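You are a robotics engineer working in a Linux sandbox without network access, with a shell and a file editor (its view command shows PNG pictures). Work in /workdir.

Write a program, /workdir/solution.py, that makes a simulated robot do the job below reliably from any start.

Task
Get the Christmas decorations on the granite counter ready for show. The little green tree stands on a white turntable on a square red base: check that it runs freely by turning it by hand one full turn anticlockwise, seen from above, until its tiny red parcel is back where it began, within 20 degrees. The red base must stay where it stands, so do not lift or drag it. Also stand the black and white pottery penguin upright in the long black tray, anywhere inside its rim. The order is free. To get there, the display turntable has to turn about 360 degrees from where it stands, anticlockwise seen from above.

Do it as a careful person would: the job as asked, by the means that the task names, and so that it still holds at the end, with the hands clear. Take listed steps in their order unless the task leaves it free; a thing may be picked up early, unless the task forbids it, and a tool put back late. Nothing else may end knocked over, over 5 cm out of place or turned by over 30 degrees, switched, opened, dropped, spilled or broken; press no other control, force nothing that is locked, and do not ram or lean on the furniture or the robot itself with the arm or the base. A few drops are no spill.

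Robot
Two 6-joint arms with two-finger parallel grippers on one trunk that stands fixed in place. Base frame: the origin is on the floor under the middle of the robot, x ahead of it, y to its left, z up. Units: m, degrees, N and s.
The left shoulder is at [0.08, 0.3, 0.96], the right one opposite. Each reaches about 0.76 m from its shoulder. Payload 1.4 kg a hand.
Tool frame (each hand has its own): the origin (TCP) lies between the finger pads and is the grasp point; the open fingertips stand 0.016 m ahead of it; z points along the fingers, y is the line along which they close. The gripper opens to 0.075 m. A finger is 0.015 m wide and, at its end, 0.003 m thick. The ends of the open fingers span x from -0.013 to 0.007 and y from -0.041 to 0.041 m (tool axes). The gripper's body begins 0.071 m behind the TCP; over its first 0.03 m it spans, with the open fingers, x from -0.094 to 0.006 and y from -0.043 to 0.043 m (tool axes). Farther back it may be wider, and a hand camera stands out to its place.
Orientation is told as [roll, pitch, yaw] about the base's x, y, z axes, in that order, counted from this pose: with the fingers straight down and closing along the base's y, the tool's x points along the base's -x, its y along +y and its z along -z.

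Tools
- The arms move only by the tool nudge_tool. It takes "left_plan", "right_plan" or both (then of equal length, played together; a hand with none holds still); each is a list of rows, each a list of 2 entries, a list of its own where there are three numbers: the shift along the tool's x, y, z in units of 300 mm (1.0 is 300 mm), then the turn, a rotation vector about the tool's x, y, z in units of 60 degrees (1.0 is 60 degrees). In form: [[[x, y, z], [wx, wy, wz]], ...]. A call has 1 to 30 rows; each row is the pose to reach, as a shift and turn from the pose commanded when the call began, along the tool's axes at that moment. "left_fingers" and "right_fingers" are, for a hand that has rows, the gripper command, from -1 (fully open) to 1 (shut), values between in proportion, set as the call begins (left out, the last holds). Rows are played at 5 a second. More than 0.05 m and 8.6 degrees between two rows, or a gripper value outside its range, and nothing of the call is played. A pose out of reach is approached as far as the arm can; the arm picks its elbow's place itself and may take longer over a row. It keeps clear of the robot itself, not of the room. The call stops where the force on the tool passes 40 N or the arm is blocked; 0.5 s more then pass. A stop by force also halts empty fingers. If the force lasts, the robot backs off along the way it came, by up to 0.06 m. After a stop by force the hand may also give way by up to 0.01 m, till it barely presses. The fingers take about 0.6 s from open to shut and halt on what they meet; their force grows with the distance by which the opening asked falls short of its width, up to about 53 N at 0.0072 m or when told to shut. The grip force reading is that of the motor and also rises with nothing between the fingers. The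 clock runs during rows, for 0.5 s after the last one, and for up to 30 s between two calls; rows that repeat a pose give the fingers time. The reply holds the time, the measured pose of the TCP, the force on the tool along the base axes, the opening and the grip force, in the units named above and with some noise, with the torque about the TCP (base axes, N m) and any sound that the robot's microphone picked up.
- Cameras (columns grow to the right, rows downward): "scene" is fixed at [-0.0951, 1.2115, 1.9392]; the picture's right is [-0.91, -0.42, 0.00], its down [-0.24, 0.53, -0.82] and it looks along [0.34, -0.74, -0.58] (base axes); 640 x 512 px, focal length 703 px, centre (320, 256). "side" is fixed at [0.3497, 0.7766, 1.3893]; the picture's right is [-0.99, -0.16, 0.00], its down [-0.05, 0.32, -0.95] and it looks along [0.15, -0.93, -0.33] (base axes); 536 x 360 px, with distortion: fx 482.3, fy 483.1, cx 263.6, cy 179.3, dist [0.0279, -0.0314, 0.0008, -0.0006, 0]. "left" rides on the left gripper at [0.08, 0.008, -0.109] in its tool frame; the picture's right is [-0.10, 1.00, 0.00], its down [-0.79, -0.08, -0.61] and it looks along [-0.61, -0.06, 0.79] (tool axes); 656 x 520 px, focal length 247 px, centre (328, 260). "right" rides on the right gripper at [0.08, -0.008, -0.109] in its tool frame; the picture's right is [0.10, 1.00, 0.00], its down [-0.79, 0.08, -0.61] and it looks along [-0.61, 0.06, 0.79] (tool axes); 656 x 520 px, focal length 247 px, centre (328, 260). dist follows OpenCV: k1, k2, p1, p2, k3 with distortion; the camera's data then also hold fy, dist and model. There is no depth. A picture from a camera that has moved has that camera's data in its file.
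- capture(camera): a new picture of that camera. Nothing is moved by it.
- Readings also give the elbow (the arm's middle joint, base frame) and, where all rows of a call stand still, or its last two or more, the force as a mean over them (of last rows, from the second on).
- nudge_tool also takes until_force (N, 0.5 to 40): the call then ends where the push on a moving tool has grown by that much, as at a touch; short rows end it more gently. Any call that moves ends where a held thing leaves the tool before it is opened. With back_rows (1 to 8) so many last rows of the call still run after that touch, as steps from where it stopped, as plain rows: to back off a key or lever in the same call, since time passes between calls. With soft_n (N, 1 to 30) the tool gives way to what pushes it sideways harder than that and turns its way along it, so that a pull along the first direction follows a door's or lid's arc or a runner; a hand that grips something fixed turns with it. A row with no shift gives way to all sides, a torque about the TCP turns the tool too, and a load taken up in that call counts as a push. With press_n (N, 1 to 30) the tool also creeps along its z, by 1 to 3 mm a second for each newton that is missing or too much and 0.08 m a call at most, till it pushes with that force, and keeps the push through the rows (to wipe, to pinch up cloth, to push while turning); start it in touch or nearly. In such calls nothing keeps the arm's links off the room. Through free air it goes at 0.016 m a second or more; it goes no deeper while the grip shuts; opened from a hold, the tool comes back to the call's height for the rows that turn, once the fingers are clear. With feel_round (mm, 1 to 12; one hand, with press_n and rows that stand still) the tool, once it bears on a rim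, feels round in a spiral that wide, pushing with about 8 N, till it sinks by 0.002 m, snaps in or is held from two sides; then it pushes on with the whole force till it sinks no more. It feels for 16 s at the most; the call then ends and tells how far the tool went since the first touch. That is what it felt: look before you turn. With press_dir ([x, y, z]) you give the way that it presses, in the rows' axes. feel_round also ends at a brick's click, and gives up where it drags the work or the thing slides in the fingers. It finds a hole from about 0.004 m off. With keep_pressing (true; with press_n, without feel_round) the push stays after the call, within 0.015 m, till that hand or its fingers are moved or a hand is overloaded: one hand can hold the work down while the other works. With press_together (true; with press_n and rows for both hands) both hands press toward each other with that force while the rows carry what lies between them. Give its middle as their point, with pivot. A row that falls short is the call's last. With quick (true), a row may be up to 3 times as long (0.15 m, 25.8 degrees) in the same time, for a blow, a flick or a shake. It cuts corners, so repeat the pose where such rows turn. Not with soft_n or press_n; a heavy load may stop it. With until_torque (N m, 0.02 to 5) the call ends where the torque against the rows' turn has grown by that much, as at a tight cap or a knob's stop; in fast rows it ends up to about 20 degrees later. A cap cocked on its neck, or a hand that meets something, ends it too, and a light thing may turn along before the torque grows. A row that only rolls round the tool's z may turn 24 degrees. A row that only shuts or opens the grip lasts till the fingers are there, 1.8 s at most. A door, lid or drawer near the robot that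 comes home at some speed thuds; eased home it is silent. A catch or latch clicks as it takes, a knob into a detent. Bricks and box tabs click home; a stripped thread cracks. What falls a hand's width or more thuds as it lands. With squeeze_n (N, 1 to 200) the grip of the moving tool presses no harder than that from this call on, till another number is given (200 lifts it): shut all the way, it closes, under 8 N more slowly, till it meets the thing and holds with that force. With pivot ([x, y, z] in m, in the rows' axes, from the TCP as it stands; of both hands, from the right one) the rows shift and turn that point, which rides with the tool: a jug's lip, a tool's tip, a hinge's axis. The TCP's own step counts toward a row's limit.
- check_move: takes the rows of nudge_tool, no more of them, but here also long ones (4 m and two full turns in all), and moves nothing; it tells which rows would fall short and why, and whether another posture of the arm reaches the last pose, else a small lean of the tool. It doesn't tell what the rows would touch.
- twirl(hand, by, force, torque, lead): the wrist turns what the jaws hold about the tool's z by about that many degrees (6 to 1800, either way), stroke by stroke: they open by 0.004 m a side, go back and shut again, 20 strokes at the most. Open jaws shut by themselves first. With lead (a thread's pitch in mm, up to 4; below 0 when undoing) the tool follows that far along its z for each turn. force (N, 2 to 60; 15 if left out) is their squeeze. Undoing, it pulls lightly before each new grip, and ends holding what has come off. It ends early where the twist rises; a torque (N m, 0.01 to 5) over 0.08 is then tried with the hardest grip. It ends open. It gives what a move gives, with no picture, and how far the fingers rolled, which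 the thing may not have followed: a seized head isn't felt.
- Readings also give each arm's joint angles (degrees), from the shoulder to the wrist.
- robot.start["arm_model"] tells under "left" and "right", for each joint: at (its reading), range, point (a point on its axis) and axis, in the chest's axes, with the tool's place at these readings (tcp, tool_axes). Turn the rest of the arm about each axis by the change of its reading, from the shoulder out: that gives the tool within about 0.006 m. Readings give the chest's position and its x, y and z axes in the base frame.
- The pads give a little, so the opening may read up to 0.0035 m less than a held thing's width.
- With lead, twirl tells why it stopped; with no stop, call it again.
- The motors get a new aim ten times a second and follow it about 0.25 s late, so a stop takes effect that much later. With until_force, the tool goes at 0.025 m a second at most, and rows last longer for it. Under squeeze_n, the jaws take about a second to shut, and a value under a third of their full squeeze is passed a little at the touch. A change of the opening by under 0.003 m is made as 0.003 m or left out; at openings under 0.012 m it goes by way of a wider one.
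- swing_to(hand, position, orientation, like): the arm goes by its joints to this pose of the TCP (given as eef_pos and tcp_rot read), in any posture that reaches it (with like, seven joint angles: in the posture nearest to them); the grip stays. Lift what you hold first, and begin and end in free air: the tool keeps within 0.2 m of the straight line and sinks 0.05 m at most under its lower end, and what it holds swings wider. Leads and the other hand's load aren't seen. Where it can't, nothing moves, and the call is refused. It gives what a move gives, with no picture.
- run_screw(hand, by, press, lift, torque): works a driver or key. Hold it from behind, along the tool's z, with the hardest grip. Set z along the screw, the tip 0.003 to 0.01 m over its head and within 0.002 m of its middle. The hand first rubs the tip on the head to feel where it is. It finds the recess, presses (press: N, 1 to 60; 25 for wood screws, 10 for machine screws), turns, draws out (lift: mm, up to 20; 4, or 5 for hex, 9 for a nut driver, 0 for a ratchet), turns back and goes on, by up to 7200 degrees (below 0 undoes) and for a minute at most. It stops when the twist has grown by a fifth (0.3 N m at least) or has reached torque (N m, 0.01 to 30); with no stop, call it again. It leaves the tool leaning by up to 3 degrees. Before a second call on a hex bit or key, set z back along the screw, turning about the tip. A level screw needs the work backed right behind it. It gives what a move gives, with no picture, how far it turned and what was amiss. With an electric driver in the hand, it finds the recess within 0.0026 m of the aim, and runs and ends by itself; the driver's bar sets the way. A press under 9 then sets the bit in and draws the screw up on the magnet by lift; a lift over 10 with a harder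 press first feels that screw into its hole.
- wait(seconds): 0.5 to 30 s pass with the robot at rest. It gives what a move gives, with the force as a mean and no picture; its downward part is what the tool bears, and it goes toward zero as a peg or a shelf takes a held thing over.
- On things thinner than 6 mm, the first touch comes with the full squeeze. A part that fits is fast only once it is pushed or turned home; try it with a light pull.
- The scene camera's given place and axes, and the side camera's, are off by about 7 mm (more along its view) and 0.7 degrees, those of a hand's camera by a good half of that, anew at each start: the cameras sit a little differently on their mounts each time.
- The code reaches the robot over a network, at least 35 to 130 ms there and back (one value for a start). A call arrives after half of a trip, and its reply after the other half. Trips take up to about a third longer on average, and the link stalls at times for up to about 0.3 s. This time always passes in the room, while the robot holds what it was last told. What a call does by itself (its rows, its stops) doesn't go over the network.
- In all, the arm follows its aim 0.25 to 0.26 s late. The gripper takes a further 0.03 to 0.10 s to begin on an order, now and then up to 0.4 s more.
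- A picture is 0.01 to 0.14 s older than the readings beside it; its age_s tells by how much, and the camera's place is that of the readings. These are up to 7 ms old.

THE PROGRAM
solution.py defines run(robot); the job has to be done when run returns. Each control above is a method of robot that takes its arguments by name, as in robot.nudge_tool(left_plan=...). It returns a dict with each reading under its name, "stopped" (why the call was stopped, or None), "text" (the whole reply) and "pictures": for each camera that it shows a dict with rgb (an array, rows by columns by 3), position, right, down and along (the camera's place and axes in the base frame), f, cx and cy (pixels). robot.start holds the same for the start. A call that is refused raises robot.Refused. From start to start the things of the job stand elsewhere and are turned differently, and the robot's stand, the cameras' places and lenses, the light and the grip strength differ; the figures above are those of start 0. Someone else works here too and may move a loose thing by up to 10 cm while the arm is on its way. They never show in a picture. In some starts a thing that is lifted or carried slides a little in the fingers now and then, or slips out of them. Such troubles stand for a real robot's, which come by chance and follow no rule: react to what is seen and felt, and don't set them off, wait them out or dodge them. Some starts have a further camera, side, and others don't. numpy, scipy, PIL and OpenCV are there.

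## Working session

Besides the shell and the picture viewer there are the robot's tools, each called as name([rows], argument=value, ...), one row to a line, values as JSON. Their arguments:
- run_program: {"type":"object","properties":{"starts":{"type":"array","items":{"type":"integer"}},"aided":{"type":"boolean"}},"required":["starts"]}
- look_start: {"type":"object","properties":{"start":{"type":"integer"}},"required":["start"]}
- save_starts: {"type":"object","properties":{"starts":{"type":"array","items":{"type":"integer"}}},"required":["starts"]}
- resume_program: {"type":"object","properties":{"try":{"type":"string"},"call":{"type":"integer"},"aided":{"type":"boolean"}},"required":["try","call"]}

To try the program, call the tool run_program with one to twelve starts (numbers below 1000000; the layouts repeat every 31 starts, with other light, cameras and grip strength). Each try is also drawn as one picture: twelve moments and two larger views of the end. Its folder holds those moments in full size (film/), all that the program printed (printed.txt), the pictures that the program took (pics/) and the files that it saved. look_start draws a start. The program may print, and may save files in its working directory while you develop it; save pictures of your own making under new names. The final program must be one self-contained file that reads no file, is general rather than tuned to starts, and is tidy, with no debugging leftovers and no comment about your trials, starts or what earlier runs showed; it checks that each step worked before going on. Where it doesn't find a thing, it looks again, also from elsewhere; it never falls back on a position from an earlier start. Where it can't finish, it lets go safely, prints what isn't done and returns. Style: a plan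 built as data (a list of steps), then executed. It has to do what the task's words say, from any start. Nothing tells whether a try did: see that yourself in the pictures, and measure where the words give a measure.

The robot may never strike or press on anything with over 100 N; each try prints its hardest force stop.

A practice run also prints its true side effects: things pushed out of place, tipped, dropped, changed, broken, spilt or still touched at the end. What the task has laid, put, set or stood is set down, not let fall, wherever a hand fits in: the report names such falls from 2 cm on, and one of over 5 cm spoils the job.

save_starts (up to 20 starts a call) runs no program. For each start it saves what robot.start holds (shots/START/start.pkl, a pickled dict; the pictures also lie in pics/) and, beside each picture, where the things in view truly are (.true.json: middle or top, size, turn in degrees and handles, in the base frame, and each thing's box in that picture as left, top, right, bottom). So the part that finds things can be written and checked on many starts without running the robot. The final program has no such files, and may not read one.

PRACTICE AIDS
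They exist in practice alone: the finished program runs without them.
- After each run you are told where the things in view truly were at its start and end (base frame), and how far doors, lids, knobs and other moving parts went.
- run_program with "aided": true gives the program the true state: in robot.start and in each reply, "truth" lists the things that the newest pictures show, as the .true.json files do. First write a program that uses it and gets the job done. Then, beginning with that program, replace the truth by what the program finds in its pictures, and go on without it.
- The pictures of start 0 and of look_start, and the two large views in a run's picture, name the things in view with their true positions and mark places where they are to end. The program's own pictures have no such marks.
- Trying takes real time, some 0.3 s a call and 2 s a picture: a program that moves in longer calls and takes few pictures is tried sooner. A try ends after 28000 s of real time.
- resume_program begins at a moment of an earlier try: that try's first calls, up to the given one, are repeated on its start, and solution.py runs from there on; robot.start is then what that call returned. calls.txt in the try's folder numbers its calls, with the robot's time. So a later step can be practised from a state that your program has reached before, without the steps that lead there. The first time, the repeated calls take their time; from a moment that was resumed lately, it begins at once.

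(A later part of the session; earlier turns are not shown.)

```bash
cd /workdir && cat src/c_vision.py
```

```text
# ---------------------------------------------------------------- seeing

Sighting = namedtuple("Sighting", "pose quality")


def ramp(values, low, high):
    return np.clip((values - low) / (high - low), 0, 1)


class View:
    """A picture, taken from a camera whose axes are the picture's right, down and along."""

    def __init__(self, picture, camera, in_front=()):
        self.camera = camera
        self.focal = picture["f"]
        self.centre = np.array([picture["cx"], picture["cy"]]) - 0.5
        self.rgb = np.asarray(picture["rgb"])[..., :3].astype(np.float32)
        self.size = np.array(self.rgb.shape[1::-1])
        self.hidden = cv2.dilate(self.silhouette(in_front), np.ones((7, 7), np.uint8)) > 0
        r, g, b = cv2.split(cv2.GaussianBlur(self.rgb, (0, 0), 0.7))
        log_r, log_g, log_b = np.log([r + 10, g + 10, b + 10])
        granite = self.project(COUNTER_TOP)
        granite = granite[self.shows(granite)]
        warmth = r - b
        warmth = warmth / max(np.percentile(self.pick(warmth, granite) if len(granite) > 30 else warmth, 60), 10)
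        white = ramp(b / np.median(g[~self.hidden]), 1.3, 2.2) * ramp(log_b - log_r, -0.65, -0.45)
        red, green = ramp(log_r - 2 * log_g + log_b, 0.2, 0.55), ramp(log_g - log_r, 0, 0.2)
        black = ramp(warmth, 0.85, 0.5) * (1 - green)
        self.colours = {"red": red, "green": green, "black": black, "pied": np.maximum(black, white) * (1 - red),
                        "gold": ramp(log_g - log_b, 0.35, 0.6) * ramp(log_r - log_g, -0.1, 0.05)}
        self.contrasts = {"red": np.maximum(r - 2 * g + b, 0), "green": np.maximum(2 * g - r - b, 0), "white": b,
                          "grey": b - r, "glossy": np.maximum(70 * ramp(warmth, 1.3, 0), 50 * white),
                          "black": 40 * ramp(warmth, 0.95, 0.35), "orange": log_r - log_b}

    def project(self, points):
        local = self.camera.to_local(points)
        return self.centre + self.focal * local[..., :2] / np.maximum(local[..., 2:], 1e-3)

    def rays(self, pixels):
        return normalised(np.column_stack([(pixels - self.centre) / self.focal, np.ones(len(pixels))]) @ self.camera.R.T)

    def silhouette(self, solids):
        mask = np.zeros(self.size[::-1], np.uint8)
        for solid in solids:
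            cv2.fillConvexPoly(mask, cv2.convexHull(np.round(self.project(solid)).astype(np.int32)), 1)
        return mask

    def pick(self, image, pixels):
        index = np.clip(np.round(pixels).astype(int), 0, self.size - 1)
        return image[index[..., 1], index[..., 0]]

    def shows(self, pixels, border=0):
        return ((pixels > border) & (pixels < self.size - 1 - border)).all(-1) & ~self.pick(self.hidden, pixels)

    def edges(self, colour, pixels, normals, reach):
        """Where the colour falls off most within reach along each normal, and how steeply."""
        steps = np.arange(-reach - 2.5, reach + 2.51, 0.5)
        line = pixels[:, None] + steps[:, None] * normals[:, None]
        values = map_coordinates(self.contrasts[colour], [line[..., 1], line[..., 0]], order=1, mode="nearest")
        kernel = np.array([0.3, 0.7, 1, 1, 0, -1, -1, -0.7, -0.3]) / 3
        fall = np.lib.stride_tricks.sliding_window_view(values, len(kernel), axis=1) @ kernel
        steps = steps[4:-4]
        best = np.argmax((fall * np.exp(-0.5 * (steps / (1.5 * reach)) ** 2))[:, 1:-1], axis=1) + 1
        before, peak, after = (fall[np.arange(len(pixels)), best + k] for k in (-1, 0, 1))
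        offset = steps[best] + 0.5 * np.clip(0.5 * (before - after) / np.minimum(before - 2 * peak + after, -1e-6), -1, 1)
        return pixels + normals * offset[:, None], peak


def calibrate(picture, tool, opening):
    """The hand camera's true pose in the tool frame, from where the open fingers appear in it."""
    axes = Rotation.from_matrix(np.array([picture[key] for key in ("right", "down", "along")]).T).as_matrix()
    view = View(picture, Pose(tool.to_local(picture["position"]), tool.R.T @ axes))
    counts = [14, 5, 3, 2, 7, 16]
    points = np.vstack([a + (b - a) * (np.arange(n)[:, None] + 0.5) / n
                        for a, b, n in zip(FINGER_EDGE, FINGER_EDGE[1:], counts)])
    points = both_sides(points + [0, opening / 2, 0])
    tangents = both_sides(np.repeat(np.diff(FINGER_EDGE, axis=0), counts, axis=0))
    outward = np.repeat([1, -1], sum(counts))[:, None]
    spread = np.repeat([0.006, 0.012], 3)

    def seen(model, change):
        return view.project(Pose(change[:3], turn(change[3:])).to_base(model))

    change = np.zeros(6)
    for reach in (22, 16, 10, 6, 4, 3, 2, 2):
        pixels = seen(points, change)
        normals = normalised(seen(points + 0.01 * tangents, change) - pixels)[:, ::-1] * [1, -1] * outward
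        targets, strength = view.edges("grey", pixels, normals, reach)
        clear = strength > 15
        change = least_squares(lambda x: np.r_[((seen(points, x) - targets) * normals).sum(1)[clear], x / spread],
                               change, loss="cauchy", f_scale=0.3 * reach, x_scale=1e-3).x
    if np.mean(clear & (np.linalg.norm(targets - pixels, axis=1) < 1)) < 0.5:
        return view.camera
    fingers = Pose(change[:3], turn(change[3:]))
    return Pose(fingers.to_local(view.camera.p), fingers.R.T @ view.camera.R)


def outline(view, thing, pose):
    """The thing's visible outline: for each part its colour, points on it and outward normals."""
    labels = np.full(view.size[::-1], -1, np.int8)
    hulls = []
    for k, (points, _) in enumerate(thing.parts):
        pixels = np.clip(view.project(pose.to_base(points)), -3000, 3000)
        order = cv2.convexHull(pixels.astype(np.float32), returnPoints=False)[:, 0]
        cv2.fillConvexPoly(labels, np.round(pixels[order] * 16).astype(np.int32), k, shift=4)
        hulls.append((points[order], pixels[order]))
    for k, (points, corners) in enumerate(hulls):
        colour = thing.parts[k][1]
        sides = np.roll(corners, -1, axis=0) - corners
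        lengths = np.linalg.norm(sides, axis=1) + 1e-9
        starts = np.r_[0, np.cumsum(lengths)]
        marks = np.arange(1.5, starts[-1], 3.0)
        side = np.searchsorted(starts, marks, "right") - 1
        share = ((marks - starts[side]) / lengths[side])[:, None]
        samples = points[side] + share * (np.roll(points, -1, axis=0) - points)[side]
        pixels = view.project(pose.to_base(samples))
        normals = normalised(sides[side])[:, ::-1] * [1, -1]
        normals *= np.sign(((pixels - corners.mean(0)) * normals).sum(1))[:, None]
        beyond = view.pick(labels, pixels + 2 * normals)
        alike = [i for i, part in enumerate(thing.parts) if part[1] == colour]
        keep = (view.shows(pixels, 4) & (view.pick(labels, pixels - 1.5 * normals) == k)
                & (beyond < k) & ~np.isin(beyond, alike))
        if keep.any():
            yield colour, samples[keep], normals[keep]


def fit(view, thing, guess, reaches, shift=0.02, lean=4.0, spin=10.0):
    """Lay the thing's outline on the picture's edges, about within shift, lean and spin of the guess."""
    spread = np.r_[np.broadcast_to(shift, 3), np.radians([lean, lean, spin])]
    change, quality = np.zeros(6), 0.0

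    def posed(x):
        return Pose(guess.p + x[:3], guess.R @ turn(x[3:]))

    def misfit(x):
        return ((view.project(posed(x).to_base(points)) - targets) * normals).sum(1)

    for reach in reaches:
        found = [(samples, out, *view.edges(colour, view.project(posed(change).to_base(samples)), out, reach))
                 for colour, samples, out in outline(view, thing, posed(change))]
        if sum(len(part[0]) for part in found) < 20:
            return Sighting(guess, 0.0)
        points, normals, targets, strength = (np.concatenate(column) for column in zip(*found))
        clear = strength > 6
        for _ in range(4):
            error = misfit(change)
            slope = np.stack([(misfit(change + 1e-6 * e) - error) / 1e-6 for e in np.eye(6)], axis=1)
            weight = clear / (1 + (error / (0.3 * reach)) ** 2) / max(1, 0.5 * reach) ** 2
            change = change - np.linalg.solve(slope.T @ (weight[:, None] * slope) + np.diag(spread ** -2.0),
                                              slope.T @ (weight * error) + change / spread ** 2)
        quality = np.mean(clear & (np.abs(error) < 1.5))
    return Sighting(posed(change), quality)


def facing(rays, axis):
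    """Frames with z along the axis and x as nearly along each ray as can be."""
    across = normalised(np.cross(axis, rays))
    return np.stack([np.cross(across, axis), across, np.broadcast_to(axis, across.shape)], axis=-1)


def likeness(view, thing, origins, frames):
    """From 0 to 1 for each pose: how well the colours at the thing's probes agree."""
    score = np.ones(len(origins))
    for k, (points, colour, wanted) in enumerate(thing.probes):
        pixels = view.project(origins[:, None] + points @ frames.transpose(0, 2, 1))
        shown = view.shows(pixels)
        agree = view.pick(view.colours[colour], pixels)
        agree = np.where(shown, agree if wanted else 1 - agree, 0.3 if k == 0 else 0.6)
        score *= agree.mean(1)
    return score


def likeness_at(view, thing, pose):
    ray = pose.to_base(thing.anchor) - view.camera.p
    frames = facing(ray[None], pose.R[:, 2]) if thing.round else pose.R[None]
    return likeness(view, thing, pose.p[None], frames)[0]


def candidates(view, thing):
    """The few poses on the counter, anywhere in the picture, whose colours agree best."""
    usable = (view.colours[thing.probes[0][1]] > 0.5) & ~view.hidden
    rays = view.rays(np.argwhere(usable[::thing.stride, ::thing.stride])[:, ::-1] * thing.stride)
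    ranges = 0.09 * 1.05 ** np.arange(44)
    anchors = view.camera.p + rays[:, None] * ranges[:, None]
    ray, step = np.nonzero(np.abs(anchors[..., 2] - thing.anchor[2] - COUNTER_HEIGHT) < 0.025 + 0.08 * ranges)
    if not len(ray):
        return []
    choices = [facing(rays[ray], UP)] if thing.round else \
        [np.broadcast_to(yaw(a), (len(ray), 3, 3)) for a in range(0, thing.repeat, 10)]
    origins = [anchors[ray, step] - frames @ thing.anchor for frames in choices]
    scores = np.concatenate([likeness(view, thing, *each) for each in zip(origins, choices)])
    origins, frames, best = np.concatenate(origins), np.concatenate(choices), []
    while len(best) < 3 and scores.max() > 0.12:
        k = np.argmax(scores)
        best.append(Pose(origins[k], frames[k]))
        scores[np.linalg.norm(origins - origins[k], axis=1) < 0.03] = 0
    return best


def believable(view, thing, sighting):
    return sighting.quality > 0.4 and likeness_at(view, thing, sighting.pose) > 0.15


def find(view, thing, expected=None):
    """The thing's pose, sought first where it is expected and then all over the picture, or None."""
    if expected is not None:
        sighting = fit(view, thing, expected, (9, 6, 4, 3, 2, 2))
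        if believable(view, thing, sighting):
            return sighting.pose
    spins = range(0, thing.repeat, 30) if thing.round else [0]
    sightings = [fit(view, thing, Pose(pose.p, pose.R @ yaw(spin)), (10, 7, 5, 3, 2), spin=15)
                 for pose in candidates(view, thing) for spin in spins]
    sightings = [s for s in sightings if believable(view, thing, s)]
    if not sightings:
        return None
    return max(sightings, key=lambda s: s.quality ** 2 * likeness_at(view, thing, s.pose)).pose


def parcel_angle(view, display):
    """The red parcel's bearing on the display, from both parcels against the disc and the tree, or None."""
    tree = view.silhouette([display.to_base(cone) for cone in TREE]) > 0
    backdrop = cv2.erode(view.silhouette([display.to_base(DISC)]) | tree, np.ones((3, 3), np.uint8)) & ~view.hidden
    eye = display.to_local(view.camera.p)
    angles = np.arange(0, 360, 1.5)
    score = np.zeros(len(angles))
    for colour, parcel in PARCELS.items():
        before = (backdrop * (2 * view.colours[colour] - 1)).astype(np.float32)
        behind = before * ~tree
        for k, angle in enumerate(angles):
            corners = parcel @ yaw(angle).T
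            middle = corners.mean(0)
            evidence = before if (eye - middle)[:2] @ middle[:2] > 0 else behind
            mask = view.silhouette([display.to_base(corners)])
            score[k] += cv2.mean(evidence, mask)[0] * cv2.countNonZero(mask)
    if score.max() < 0.15 * (0.012 * view.focal / np.linalg.norm(eye)) ** 2:
        return None
    best = angles[np.argmax(score)]
    offsets = wrap(angles - best)
    return best + np.average(offsets, weights=np.maximum(score - 0.8 * score.max(), 0) * (abs(offsets) < 30))


def standing_on(view, penguin, plane, height):
    """The penguin fitted anew as standing at a height in the plane's frame, which fixes its range."""
    eye, head = plane.to_local(view.camera.p), plane.to_local(penguin.to_base(HEAD))
    foot = eye + (head - eye) * (height + HEAD[2] - eye[2]) / (head[2] - eye[2]) - HEAD
    guess = Pose(plane.to_base(foot), plane.R @ yaw(bearing(plane.R.T @ penguin.R[:, 0])))
    return fit(view, PENGUIN, guess, (4, 3, 2, 2), shift=(0.02, 0.02, 0.001), lean=1).pose


def beak_side(view, penguin):
    """1 if the beak sticks out to the left of the head as the camera sees it, -1 if to the right, else 0."""
    head = penguin.to_base(HEAD)
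    frame = Pose(head, facing((head - view.camera.p)[None], penguin.R[:, 2])[0])
    bumps = {0: 0.06}
    for side in (1, -1):
        pixels = view.project(frame.to_base(grid([0], side * np.array([0.023, 0.0245, 0.026]), np.linspace(-0.01, 0.006, 17))))
        column = view.pick(view.contrasts["orange"], pixels).reshape(3, -1).mean(0)
        bumps[side] = (column[4:-4] - np.maximum(column[:-8], column[8:])).max()
    return max(bumps, key=bumps.get)
```

```bash
cd /workdir && cat src/d_arm.py src/e_turn.py
```

```text
# ---------------------------------------------------------------- the arms

FULL_OPENING = 0.075
JOINTS = [0, 1, 3, 4, 5, 6]     # the readings that belong to the six joints
STRAIGHTEST_ELBOW = 17


class Arm:
    """One arm with its gripper and camera. `aim` is the pose last commanded, `tool` the one read."""

    def __init__(self, cell, side):
        self.cell, self.side = cell, side
        model = cell.readings["arm_model"][side]
        chest = np.array(cell.readings["chest position"])
        self.rest_joints = np.array(model["at"])[JOINTS]
        self.limits = np.array(model["range"])[JOINTS].T
        self.pivots = np.array(model["point"])[JOINTS] + chest
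        self.axes = normalised(np.array(model["axis"])[JOINTS])
        self.rest_tool = Pose(np.array(model["tcp"]) + chest, Rotation.from_matrix(np.array(model["tool_axes"]).T).as_matrix())
        self.aim = self.home = self.tool
        self.mount = calibrate(cell.readings["pictures"][side], self.tool, self.opening)

    @property
    def tool(self):
        return Pose(np.array(self.cell.readings[self.side + "_eef_pos"]), tool_axes(self.cell.readings[self.side + "_tcp_rot"]))

    @property
    def opening(self):
        return self.cell.readings[self.side + "_width"]

    @property
    def lag(self):
        """How far from its aim the soft arm has come to rest."""
        return self.tool.p - self.aim.p

    def azimuth_to(self, point):
        return bearing(point - self.pivots[0])

    def solve(self, pose, joints=(0, 40, 80, 0, 90, 0)):
        """Joint angles that reach the pose, or None."""
        joints = np.array(joints, float)
        for _ in range(40):
            link, pivots, axes = Pose(np.zeros(3), np.eye(3)), [], []
            for pivot, axis, R in zip(self.pivots, self.axes, turn(self.axes * np.radians(joints - self.rest_joints)[:, None])):
                pivots.append(link.to_base(pivot))
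                axes.append(link.R @ axis)
                link = Pose(link.to_base(pivot - R @ pivot), link.R @ R)
            tip = link.to_base(self.rest_tool.p)
            error = np.r_[pose.p - tip, 0.2 * turn_between(link.R @ self.rest_tool.R, pose.R)]
            if np.linalg.norm(error) < 4e-4:
                return joints if joints[2] > STRAIGHTEST_ELBOW else None
            slope = np.hstack([np.cross(axes, tip - np.array(pivots)), 0.2 * np.array(axes)]).T
            step = np.degrees(np.linalg.solve(slope.T @ slope + 1e-4 * np.eye(6), slope.T @ error))
            joints = np.clip(joints + step * min(1, 20 / np.abs(step).max()), *self.limits)
        return None

    def reaches(self, *poses):
        return all(self.solve(pose) is not None for pose in poses)

    def within_reach(self, pose):
        """The pose, drawn toward the shoulder by a little if it has to be."""
        for back in np.arange(0, 0.03, 0.002):
            nearer = pose.shifted(-back * heading(self.azimuth_to(pose.p)))
            if self.reaches(nearer):
                return nearer
        return pose

    def move(self, *waypoints, opening=None, pace=0.03, **options):
        """Go through the waypoints in straight lines, by at most `pace` a row."""
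        path = [self.aim]
        for goal in waypoints:
            start = path[-1]
            angle = np.degrees(np.linalg.norm(turn_between(start.R, goal.R)))
            count = int(np.ceil(max(np.linalg.norm(goal.p - start.p) / pace, angle / 6, 1)))
            path += [start.toward(goal, k / count) for k in range(1, count + 1)]
        if not self.reaches(*path[1:]):
            raise Trouble(f"the {self.side} arm can't reach where it has to go")
        if opening is not None:
            options[self.side + "_fingers"] = float(1 - 2 * opening / FULL_OPENING)
        path = path[1:] + path[-1:]
        for first in range(0, len(path), 30):
            self.play(path[first:first + 30], options)

    def play(self, poses, options):
        rows = [[(self.aim.to_local(pose.p) / 0.3).tolist(),
                 (np.degrees(self.aim.R.T @ turn_between(self.aim.R, pose.R)) / 60).tolist()] for pose in poses]
        try:
            self.cell.readings = self.cell.robot.nudge_tool(**{self.side + "_plan": rows}, **options)
        except self.cell.robot.Refused as refusal:
            raise Trouble(f"a move was refused: {refusal}")
        self.aim = poses[-1]
        if self.cell.readings["stopped"] or np.linalg.norm(self.lag) > 0.045:
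            self.aim = self.tool
            raise Trouble(f"the {self.side} arm stopped short: {self.cell.readings['stopped'] or 'it is held back'}")

    def correct(self, goal, pace=0.01):
        """Move the aim on by what the soft arm still lacks to be at the goal."""
        self.move(self.within_reach(Pose(goal.p - self.lag, goal.R @ self.tool.R.T @ self.aim.R)), pace=pace)

    def set_fingers(self, opening, **options):
        self.move(*[self.aim] * 3, opening=opening, **options)

    def look(self):
        tool, finger = self.tool, FINGER + [0, self.opening / 2, 0]
        picture = self.cell.robot.capture(camera=self.side)["pictures"][self.side]
        return View(picture, tool.carrying(self.mount),
                    [tool.to_base(solid) for solid in (finger, finger * [1, -1, 1], GRIPPER_BODY)])

    def look_at(self, thing, expected, within):
        """A new view and the thing's pose in it, which has to be near the one expected."""
        view = self.look()
        pose = find(view, thing, expected)
        if pose is None:
            raise Trouble(f"lost sight of the {thing.name}")
        if np.linalg.norm(pose.to_base(thing.anchor[2] * UP) - expected.to_base(thing.anchor[2] * UP)) > within:
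            raise Trouble(f"the {thing.name} is no longer where it stood")
        return view, pose

    def back_away(self):
        """Draw the open fingers off whatever is between them."""
        self.move(self.within_reach(self.aim.shifted(0.02 * UP - 0.08 * self.aim.R[:, 2])), pace=0.015)


class Cell:
    """The robot, its newest readings, and the places from which its hands look over the counter."""

    def __init__(self, robot):
        self.robot, self.readings = robot, robot.start
        self.left, self.right = Arm(self, "left"), Arm(self, "right")
        self.raised = set()

    def parking(self, arm):
        return Pose(np.array([0.31, 0.27 if arm is self.left else -0.21, 1.0]), pointing(0, 80))

    def lookouts(self, arm):
        places = {"left": [(0.38, 0.24, 1.15, -5), (0.40, 0.12, 1.17, -20), (0.40, 0.30, 1.12, 10)],
                  "right": [(0.38, -0.17, 1.15, 12), (0.40, -0.05, 1.17, 25), (0.41, -0.18, 1.12, 0)]}
        return [Pose(np.array(place[:3]), pointing(place[3], 45)) for place in places[arm.side]]

    def bring(self, arm, pose, opening=0):
        """Take one hand to a pose high before the counter, with the other out of its way."""
        for other in self.raised - {arm}:
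            self.park(other)
        if arm not in self.raised:
            arm.move(self.parking(arm), opening=0)
            self.raised.add(arm)
        arm.move(pose, pose, pose, opening=opening)

    def park(self, arm):
        arm.move(self.lookouts(arm)[0], self.parking(arm))
        self.raised.discard(arm)

    def park_all(self):
        for arm in list(self.raised):
            self.park(arm)

    def seek(self, things, arms):
        """Look from one place after another till one picture shows all the things."""
        for arm in arms:
            for lookout in self.lookouts(arm):
                self.bring(arm, lookout)
                view = arm.look()
                poses = [find(view, thing) for thing in things]
                if None not in poses:
                    return view, poses
        raise Trouble("can't find the " + " and the ".join(thing.name for thing in things))


# ---------------------------------------------------------------- turning the turntable

PAD = np.array([-0.003, 0, 0.001])      # the middle of the finger pads, tool frame


class Turntable:
    """Pinches the tree's top tier lightly and swings the hand round it, as often as a full turn takes."""

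    TIER_RADIUS, TIER_HEIGHT = CONES[-1][:2]
    SQUEEZE = 10
    TOLERANCE = 5

    def __init__(self, cell):
        self.cell = cell
        self.arm = self.dip = self.span = self.end = None
        self.display = self.first_angle = self.first_place = None
        self.turned = 0.0

    def pose(self, display, azimuth, back=0.0):
        """The tool's pose with the tier between the pads, or that far back from it."""
        R = display.R @ pointing(azimuth - bearing(display.R[:, 0]), self.dip)
        return Pose(display.to_base(self.TIER_HEIGHT * UP) - R @ (PAD + [0, 0, back]), R)

    def swing(self, start, end, display_at_end):
        """Go round the tree, which the arm's readings put in a slightly different place from each side."""
        shares = np.linspace(0, 1, int(abs(end - start) / 5) + 2)[1:]
        self.arm.move(*[self.pose(self.display.toward(display_at_end, share), start + share * (end - start))
                        for share in shares])

    def adopt(self, display):
        """Keep the frame of the square base turned the same way from one sighting to the next."""
        before = 0 if self.display is None else bearing(self.display.R[:, 0])
        self.display = Pose(display.p, display.R @ yaw(90 * round((before - bearing(display.R[:, 0])) / 90)))

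    def look(self, within=0.02):
        view, display = self.arm.look_at(DISPLAY, self.display, within)
        self.adopt(display)
        return view

    def find_display(self):
        _, (display,) = self.cell.seek([DISPLAY], [self.cell.left, self.cell.right])
        self.adopt(display)
        arms = [self.cell.left, self.cell.right][::1 if display.p[1] > 0 else -1]
        for self.dip, self.span in ((35, 76), (30, 76), (30, 63), (22, 63), (15, 47)):
            for self.arm in arms:
                self.end = self.arm.azimuth_to(display.p) + self.span / 2
                if self.arm.reaches(*[self.pose(self.display, azimuth, -0.02) for azimuth in (self.end - self.span, self.end)]):
                    return
        raise Trouble("the turntable is out of reach")

    def reach_tree(self):
        self.cell.bring(self.arm, self.pose(self.display, self.end, 0.13), FULL_OPENING)
        self.look(within=0.06)
        self.arm.move(self.pose(self.display, self.end, 0.055))
        self.look()
        self.arm.move(self.pose(self.display, self.end), pace=0.012)
        self.measure(0)

    def measure(self, expected):
        """Update how far the disc has turned; `expected` is the change since the last measure."""
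        self.turned += expected
        angle = parcel_angle(self.look(), self.display)
        if angle is None:
            self.arm.move(self.pose(self.display, self.end, 0.06))
            angle = parcel_angle(self.look(), self.display)
            self.arm.move(self.pose(self.display, self.end), pace=0.012)
        if angle is None:
            raise Trouble("can't make out the parcels")
        if self.first_angle is None:
            self.first_angle, self.first_place = angle, self.display.p
        self.turned += wrap(angle - self.first_angle - self.turned)

    def stroke(self, angle):
        """Swing back with open fingers, pinch, and swing forward by the angle."""
        arm, start, display_at_end = self.arm, self.end - angle, self.display
        self.swing(self.end, start, self.display)
        self.look()
        arm.move(self.pose(self.display, start))
        arm.set_fingers(0, squeeze_n=self.SQUEEZE)
        if abs(arm.opening - 2 * self.TIER_RADIUS) > 0.012:
            raise Trouble("the fingers have missed the tree's top tier")
        self.swing(start, self.end, display_at_end)
        arm.set_fingers(FULL_OPENING)
        self.measure(angle)

    def turn_round(self):
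        for _ in range(12):
            remaining = 360 - self.turned
            if abs(remaining) < self.TOLERANCE:
                return
            self.stroke(max(remaining / np.ceil(abs(remaining) / self.span), -8))
        raise Trouble(f"the turntable has turned by {self.turned:.0f} degrees")

    def check_base(self):
        shift = np.linalg.norm((self.display.p - self.first_place)[:2])
        print(f"The turntable has turned by {self.turned:.0f} degrees; its base is {1000 * shift:.0f} mm from where it stood.")

    def withdraw(self):
        if self.arm in self.cell.raised:
            self.arm.set_fingers(FULL_OPENING)
            self.arm.back_away()
        self.cell.park_all()
```

```bash
cd /workdir && cat src/f_penguin.py src/g_plan.py dev.py; cat x1.py; cat off.py
```

```text
# ---------------------------------------------------------------- moving the penguin

HAND_BALLS = np.array([[-0.02, 0.04, -0.045, 0.03], [-0.02, -0.04, -0.045, 0.03], [-0.045, 0, -0.09, 0.06],
                       [-0.045, 0, -0.16, 0.05], [-0.045, 0, -0.23, 0.05], [0.08, 0, -0.109, 0.02]])  # middle, radius


class Penguin:
    """Takes the penguin by its head, carries it low over the rim and sets it down in the tray."""

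    OPENING = 0.054         # little more than the head, as the penguin may stand close to a post
    SQUEEZE = 30
    CARRY_HEIGHT = 0.034
    SAG, DROOP = 0.016, 3   # how far the soft arm sinks and tips under the penguin's weight

    def __init__(self, cell):
        self.cell = cell
        self.arm = self.azimuth = None
        self.penguin = self.tray = self.display = None
        self.beak = 0
        self.origin = self.goal = self.in_hand = None

    def lifted(self, pose, height):
        """Where to aim so that the loaded hand comes to rest that high over the pose."""
        return Pose(pose.p + (height + self.SAG) * UP + 0.005 * pose.R[:, 2],
                    pose.R @ turn(np.radians([0, -self.DROOP, 0])))

    def grasp(self, arm, azimuth):
        """The steepest grasp from that azimuth from which the arm can still lift, and its dip."""
        head, level = self.penguin.to_base(HEAD), self.tray.R @ yaw(-bearing(self.tray.R[:, 0]))
        for dip in range(26, 1, -2):
            R = level @ pointing(azimuth, dip)
            pose = Pose(head - R @ (PAD + [0, -self.beak * BEAK_LENGTH / 2, np.interp(dip, [10, 18], [0.006, 0])]), R)
            spare = np.interp(dip, [12, 18], [-0.008, 0.006]) * heading(arm.azimuth_to(head))
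            if arm.reaches(pose, self.lifted(pose, self.CARRY_HEIGHT).shifted(spare)):
                return pose, dip
        return pose, 0

    def clearance(self, pose):
        """The least gap between the hand and the tree display on the way in to this pose."""
        if self.display is None:
            return 1.0
        middles = self.display.to_local(np.vstack([pose.to_base(HAND_BALLS[:, :3] - [0, 0, back]) for back in (0, 0.05, 0.1)]))
        radii = np.tile(HAND_BALLS[:, 3], 3)
        girth = np.interp(middles[:, 2] - radii, [0.05, 0.07, 0.16, 0.2], [0.085, 0.035, 0, -0.1])
        return (np.hypot(*middles[:, :2].T) - radii - girth).min()

    def choose_grasp(self, arms):
        """The arm and azimuth that give a steep grasp, square to the shelves and clear of the display."""
        def merit(choice):
            arm, azimuth = choice
            pose, dip = self.grasp(arm, azimuth)
            distance = np.linalg.norm(pose.p - arm.pivots[0])
            return min(dip, 18) + 0.2 * dip - 0.2 * abs(azimuth) - 40 * distance - 1000 * max(0.02 - self.clearance(pose), 0)

        self.arm, self.azimuth = max([(arm, arm.azimuth_to(self.penguin.p) + aside)
                                      for arm in arms for aside in (0, -10, 10, -20, 20, -32, 32)], key=merit)

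    def survey(self):
        arms = [self.cell.right, self.cell.left]
        view, (penguin, self.tray) = self.cell.seek([PENGUIN, TRAY], arms)
        self.penguin, self.display, self.beak = standing_on(view, penguin, self.tray, 0), find(view, DISPLAY), 0
        self.choose_grasp(arms)
        middle = (self.tray.p + self.place()) / 2
        azimuth = 0.6 * self.arm.azimuth_to(middle)
        self.cell.bring(self.arm, Pose(middle - 0.16 * heading(azimuth) + 0.22 * UP, pointing(azimuth, 45)))
        view = self.arm.look()
        penguin, tray = find(view, PENGUIN), find(view, TRAY)
        if penguin is None or tray is None:
            raise Trouble("lost sight of the penguin or the tray")
        self.penguin, self.tray = standing_on(view, penguin, tray, 0), tray
        self.choose_grasp([self.arm])

    def place(self):
        """The point on the tray's middle line nearest the penguin, well clear of the ends."""
        return self.tray.to_base([np.clip(self.tray.to_local(self.penguin.p)[0], -0.11, 0.11), 0, TRAY_FLOOR])

    def reach_head(self):
        arm, place, surveyed = self.arm, self.place(), self.penguin.p
        for back, above, within in ((0.10, 0.035, 0.03), (0.055, 0.012, 0.015)):
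            pose, _ = self.grasp(arm, self.azimuth)
            arm.move(pose.shifted(above * UP - back * pose.R[:, 2]), opening=self.OPENING, pace=0.02)
            view, self.penguin = arm.look_at(PENGUIN, self.penguin, within)
        self.beak = beak_side(view, self.penguin)
        pose, dip = self.grasp(arm, self.azimuth)
        if not dip:
            raise Trouble("the penguin is out of reach")
        arm.move(pose.shifted(0.003 * UP - 0.04 * pose.R[:, 2]), pose, opening=self.OPENING + abs(self.beak) * BEAK_LENGTH, pace=0.008)
        for _ in range(4):
            head = self.penguin.to_base(HEAD)
            _, self.penguin = arm.look_at(PENGUIN, self.penguin, 0.015)
            pose = pose.shifted(self.penguin.to_base(HEAD) - head)
            if np.all(np.abs(arm.tool.to_local(pose.p)) < [0.005, 0.005, 0.005]):
                self.origin = self.penguin.p
                self.goal = place + (self.origin - surveyed) * [0.7, 0.7, 1]
                return
            arm.correct(pose)
        raise Trouble("can't get the fingers round the penguin's head")

    def look_at_load(self):
        """Find how the penguin hangs in the fingers; if the picture doesn't tell, it hangs as before."""
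        if self.arm.opening < HEAD_RADIUS:
            self.in_hand = None
            raise Trouble("the penguin is not in the fingers")
        tool = self.arm.tool
        expected = tool.carrying(self.in_hand)
        self.penguin = find(self.arm.look(), PENGUIN, expected) or expected
        self.in_hand = tool.inverse().carrying(self.penguin)

    def upright_at(self, foot):
        """The tool's pose that has the penguin standing upright with its foot there."""
        R = turn(np.cross(self.penguin.R[:, 2], self.tray.R[:, 2])) @ self.penguin.R
        return Pose(foot, R).carrying(self.in_hand.inverse())

    def grip(self):
        self.in_hand = self.arm.tool.inverse().carrying(self.penguin)
        self.arm.set_fingers(0, squeeze_n=self.SQUEEZE)
        self.look_at_load()

    def lift(self):
        arm, tool = self.arm, self.arm.tool
        arm.move(*[arm.within_reach(self.lifted(tool, height)) for height in (0, self.CARRY_HEIGHT)], pace=0.01)
        self.hold_over(self.origin, within=0.04)

    def carry(self):
        self.hold_over(self.goal, within=0.007)

    def hold_over(self, place, within):
        """Bring the penguin over the place, just high enough to pass the tray's rim."""
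        foot = np.r_[place[:2], self.origin[2] + self.CARRY_HEIGHT]
        for _ in range(5):
            self.look_at_load()
            if np.linalg.norm((foot - self.penguin.p)[:2]) < within and foot[2] - self.penguin.p[2] < 0.005:
                return
            self.arm.correct(self.upright_at(foot), pace=0.015)
        raise Trouble("can't bring the penguin to where it has to go")

    def set_down(self):
        """Lower the penguin till the hand sinks no more, and let the tray take its whole weight."""
        arm = self.arm
        arm.correct(self.upright_at(self.goal), pace=0.006)
        stalls = 0
        for _ in range(10):
            height = arm.tool.p[2]
            arm.move(arm.aim.shifted(-0.005 * UP))
            stalls = stalls + 1 if height - arm.tool.p[2] < 0.0015 else 0
            if stalls == 2:
                break
        arm.move(arm.within_reach(arm.tool))
        self.look_at_load()
        if stalls < 2 or self.penguin.p[2] - self.goal[2] > 0.011:
            raise Trouble("the penguin doesn't come to rest where it should")

    def let_go(self):
        self.arm.set_fingers(self.OPENING + BEAK_LENGTH)
        self.in_hand = None
        self.arm.back_away()

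    def check_tray(self):
        view, (penguin, tray) = self.cell.seek([PENGUIN, TRAY], [self.arm])
        place = tray.to_local(standing_on(view, penguin, tray, TRAY_FLOOR).p)
        if np.any(np.abs(place[:2]) > TRAY_INSIDE - 0.02):
            raise Trouble("the penguin is not inside the rim")
        print(f"The penguin stands in the tray, {1000 * abs(place[1]):.0f} mm from its middle line.")

    def withdraw(self):
        """Put a penguin that is still held back where it stood, and take the hands away."""
        if self.in_hand is not None:
            self.goal = self.origin
            attempt([self.lift, self.carry, self.set_down])
        if self.arm in self.cell.raised and self.arm.tool.p[0] > 0.43:
            self.let_go()
        self.cell.park_all()


# ---------------------------------------------------------------- the plan

Job = namedtuple("Job", "goal steps back_off tries")


def make_plan(cell):
    turntable, penguin = Turntable(cell), Penguin(cell)
    return [
        Job("turn the turntable one full turn anticlockwise",
            steps=[turntable.find_display, turntable.reach_tree, turntable.turn_round, turntable.check_base],
            back_off=turntable.withdraw, tries=4),
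        Job("stand the penguin in the tray",
            steps=[penguin.survey, penguin.reach_head, penguin.grip, penguin.lift, penguin.carry,
                   penguin.set_down, penguin.let_go, penguin.check_tray],
            back_off=penguin.withdraw, tries=6),
    ]


def attempt(steps):
    for step in steps:
        try:
            step()
        except Trouble as trouble:
            print(f"{step.__name__.replace('_', ' ').capitalize()}: {trouble}.")
            return False
    return True


def run(robot):
    for job in make_plan(Cell(robot)):
        for _ in range(job.tries):
            done = attempt(job.steps)
            attempt([job.back_off])
            if done:
                break
        else:
            print(f"Not done: {job.goal}.")


# ---- development logging (not part of the final program)
import pickle, builtins, traceback
np.set_printoptions(precision=4,suppress=True,linewidth=200)
_f=open('out.txt','w'); _LOG=[]; _TRUTH={}
def dbg(*a): builtins.print(*a,file=_f,flush=True)
def print(*a): dbg('>>>',*a); builtins.print(*a)
def _step():
    return '/'.join(f.name for f in traceback.extract_stack() if f.name in dir(Turntable)+dir(Penguin)+dir(Cell) and not f.name.startswith('_'))
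class _Proxy:
    def __init__(s,r): s._r=r; s.start=r.start; s.Refused=r.Refused; s.n=0
    def __getattr__(s,k):
        def call(**kw):
            r=getattr(s._r,k)(**kw); s.n+=1; s.last=r
            for t in r.get('truth') or []: _TRUTH[t['name']]=t
            return r
        return call
_play=Arm.play
def _logplay(self,poses,options):
    try: _play(self,poses,options)
    finally:
        r=self.cell.readings; h=self.side; T=self.tool; A=poses[-1]
        dbg(f"#{self.cell.robot.n} t={r['t']} {_step()} {h[0]} at {T.p} dip {np.degrees(np.arcsin(-T.R[2,2])):.0f} az {bearing(T.R[:,2]):.0f} lag {((T.p-A.p)*1000).round(1)} {np.degrees(turn_between(A.R,T.R)).round(1)} F {r[h+'_wrist_force']} w {r[h+'_width']} g {r[h+'_grasp_force']} el {r[h+'_joint angles'][3]}",r['stopped'] or '',*[l for l in r['text'].split('\n') if 'sound' in l or 'heard' in l])
Arm.play=_logplay
_look=Arm.look
def _loglook(self):
    v=_look(self); v.arm=self
    _LOG.append((_step(),self.side,dict(self.cell.readings,**self.cell.robot.last),self.cell.robot.n)); return v
Arm.look=_loglook
_find=find
def find(view,thing,expected=None,*a,**k):
    p=_find(view,thing,expected,*a,**k); T=_TRUTH.get({'tree display':'turning tree display','penguin':'pottery penguin','tray':'long black tray'}[thing.name],{})
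    s=f"    find {thing.name}: "
    if p is None: s+='NONE'
    else:
        s+=f"{p.p} tilt {np.degrees(np.arccos(p.R[2,2])):.0f} q {fit(view,thing,p,(2,)).quality:.2f} l {likeness_at(view,thing,p):.2f}"
        if thing is PENGUIN: s+=f" head in tool {((view.arm.tool.to_local(p.to_base(HEAD)))*1000).round(1)}"
    dbg(s,'| true',T.get('centre'),T.get('yaw'),T.get('tilt')); return p
_measure=Turntable.measure
def _logmeasure(self,*a):
    _measure(self,*a); dbg(f"    TURNED {self.turned:.1f} true",_TRUTH.get('display turntable',{}).get('now'),'base',_TRUTH.get('turning tree display',{}).get('centre'),_TRUTH.get('turning tree display',{}).get('tilt'))
Turntable.measure=_logmeasure
_move=Arm.move
_run=run
def run(robot):
    pickle.dump(robot.start,open('start.pkl','wb'))
    try: _run(_Proxy(robot))
    finally: pickle.dump(_LOG,open('log.pkl','wb'))
_choose=Penguin.choose_grasp
def _logchoose(self,arms):
    _choose(self,arms); p,d=self.grasp(self.arm,self.azimuth); dbg(f"    GRASP {self.arm.side} az {self.azimuth:.0f} dip {d} clear {self.clearance(p):.3f} penguin {self.penguin.p} place {self.place()}")
Penguin.choose_grasp=_logchoose
_beak=beak_side
def beak_side(v,p):
    b=_beak(v,p); T=_TRUTH.get('pottery penguin'); dbg('    BEAK',b,T and round(wrap(T['yaw']-90-bearing(v.camera.p-p.p)))); return b


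def _tt(arm,tt,tag=''):
    v=arm.look(); d=find(v,DISPLAY,tt.display)
    T=_TRUTH.get('turning tree display',{})
    c=tt.display.to_local(arm.tool.p)
    dbg(f"   == {tag} TRUE turn {_TRUTH['display turntable']['now']} base {T.get('centre')} {T.get('yaw')} {T.get('tilt')} tcp in display {(c*1000).round(1)}", '' if d is None else f"seen tree in tool {(arm.tool.to_local(d.to_base([0,0,.1]))*1000).round(1)}")
    return d
def _run(robot):
    cell=Cell(robot); tt=Turntable(cell); tt.find_display(); tt.measure(); arm=tt.arm
    def P(az,dip,h,back=0):
        R=tt.display.R@pointing(tt.azimuth+az-bearing(tt.display.R[:,0]),dip)
        return Pose(tt.display.to_base([0,0,h])-R@[-.002,0,.003+back],R)
    for h,dip,sq,A in ((.102,25,10,35),(.102,25,20,45),(.13,35,10,45)):
        dbg('======',h,dip,sq,A)
        arm.move(P(-A,dip,h+.01,.08),opening=.075); tt.look()
        arm.move(P(-A,dip,h,.045).shifted(-arm.lag),pace=.012); tt.look()
        arm.move(P(-A,dip,h).shifted(-arm.lag),pace=.012); _tt(arm,tt,'around')
        lag=arm.aim.p-P(-A,dip,h).p
        arm.set_fingers(0,squeeze_n=sq); _tt(arm,tt,'shut')
        for a,b in zip(np.linspace(-A,A,4),np.linspace(-A,A,4)[1:]):
            arm.move(*[P(x,dip,h).shifted(lag*[0,0,1]) for x in np.linspace(a,b,7)[1:]]); _tt(arm,tt,f'az {b}')
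        arm.set_fingers(.075); _tt(arm,tt,'open')
        arm.move(P(A,dip,h+.01,.08),P(0,dip,h+.01,.08)); _tt(arm,tt,'back')
    tt.withdraw()
import sys,time
from ds import *
exec(''.join(open(f'/workdir/src/{n}.py').read() for n in('a_geometry','b_things','c_vision')))
np.set_printoptions(precision=4,suppress=True,linewidth=170)
def toolpose(r,h): return Pose(np.array(r[h+'_eef_pos']),tool_axes(r[h+'_tcp_rot']))
def cals(st): return {h:calibrate(st['pictures'][h],toolpose(st,h),st[h+'_width']) for h in('left','right')}
def mkview(r,h,cal):
    T=toolpose(r,h); w=r[h+'_width']; f=FINGER+[0,w/2,0]
    v=View(r['pictures'][h],Pose(T.to_base(cal.p),T.R@cal.R),[T.to_base(s) for s in(f,f*[1,-1,1],GRIPPER_BODY)]); v.tool=T; return v
def draw(v,items,size=400,pad=25,full=False):
    U=[v.project(p.to_base(s)) for th,p in items if p is not None for _,s,_ in outline(v,th,p)]
    U=np.vstack(U) if U else np.array([[0,0],[656,520.]])
    c=(U.min(0)+U.max(0))/2; h=(U.max(0)-U.min(0)).max()/2+pad
    if full: c=np.array([328,260]);h=328
    k=size/2/h
    im=cv2.warpAffine(v.rgb,np.array([[k,0,size/2-k*c[0]],[0,k,size/2-k*c[1]]]),(size,size),flags=cv2.INTER_LINEAR)
    im=(255*(np.clip(im,0,255)/255)**.7).astype(np.uint8)
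    for u in U: cv2.circle(im,tuple(np.round((u-c)*k+size/2).astype(int)),1 if k>1.5 else 0,(0,255,255),-1)
    return np.ascontiguousarray(im[::-1,::-1])
NAMES={'tree display':'turning tree display','penguin':'pottery penguin','tray':'long black tray'}
```

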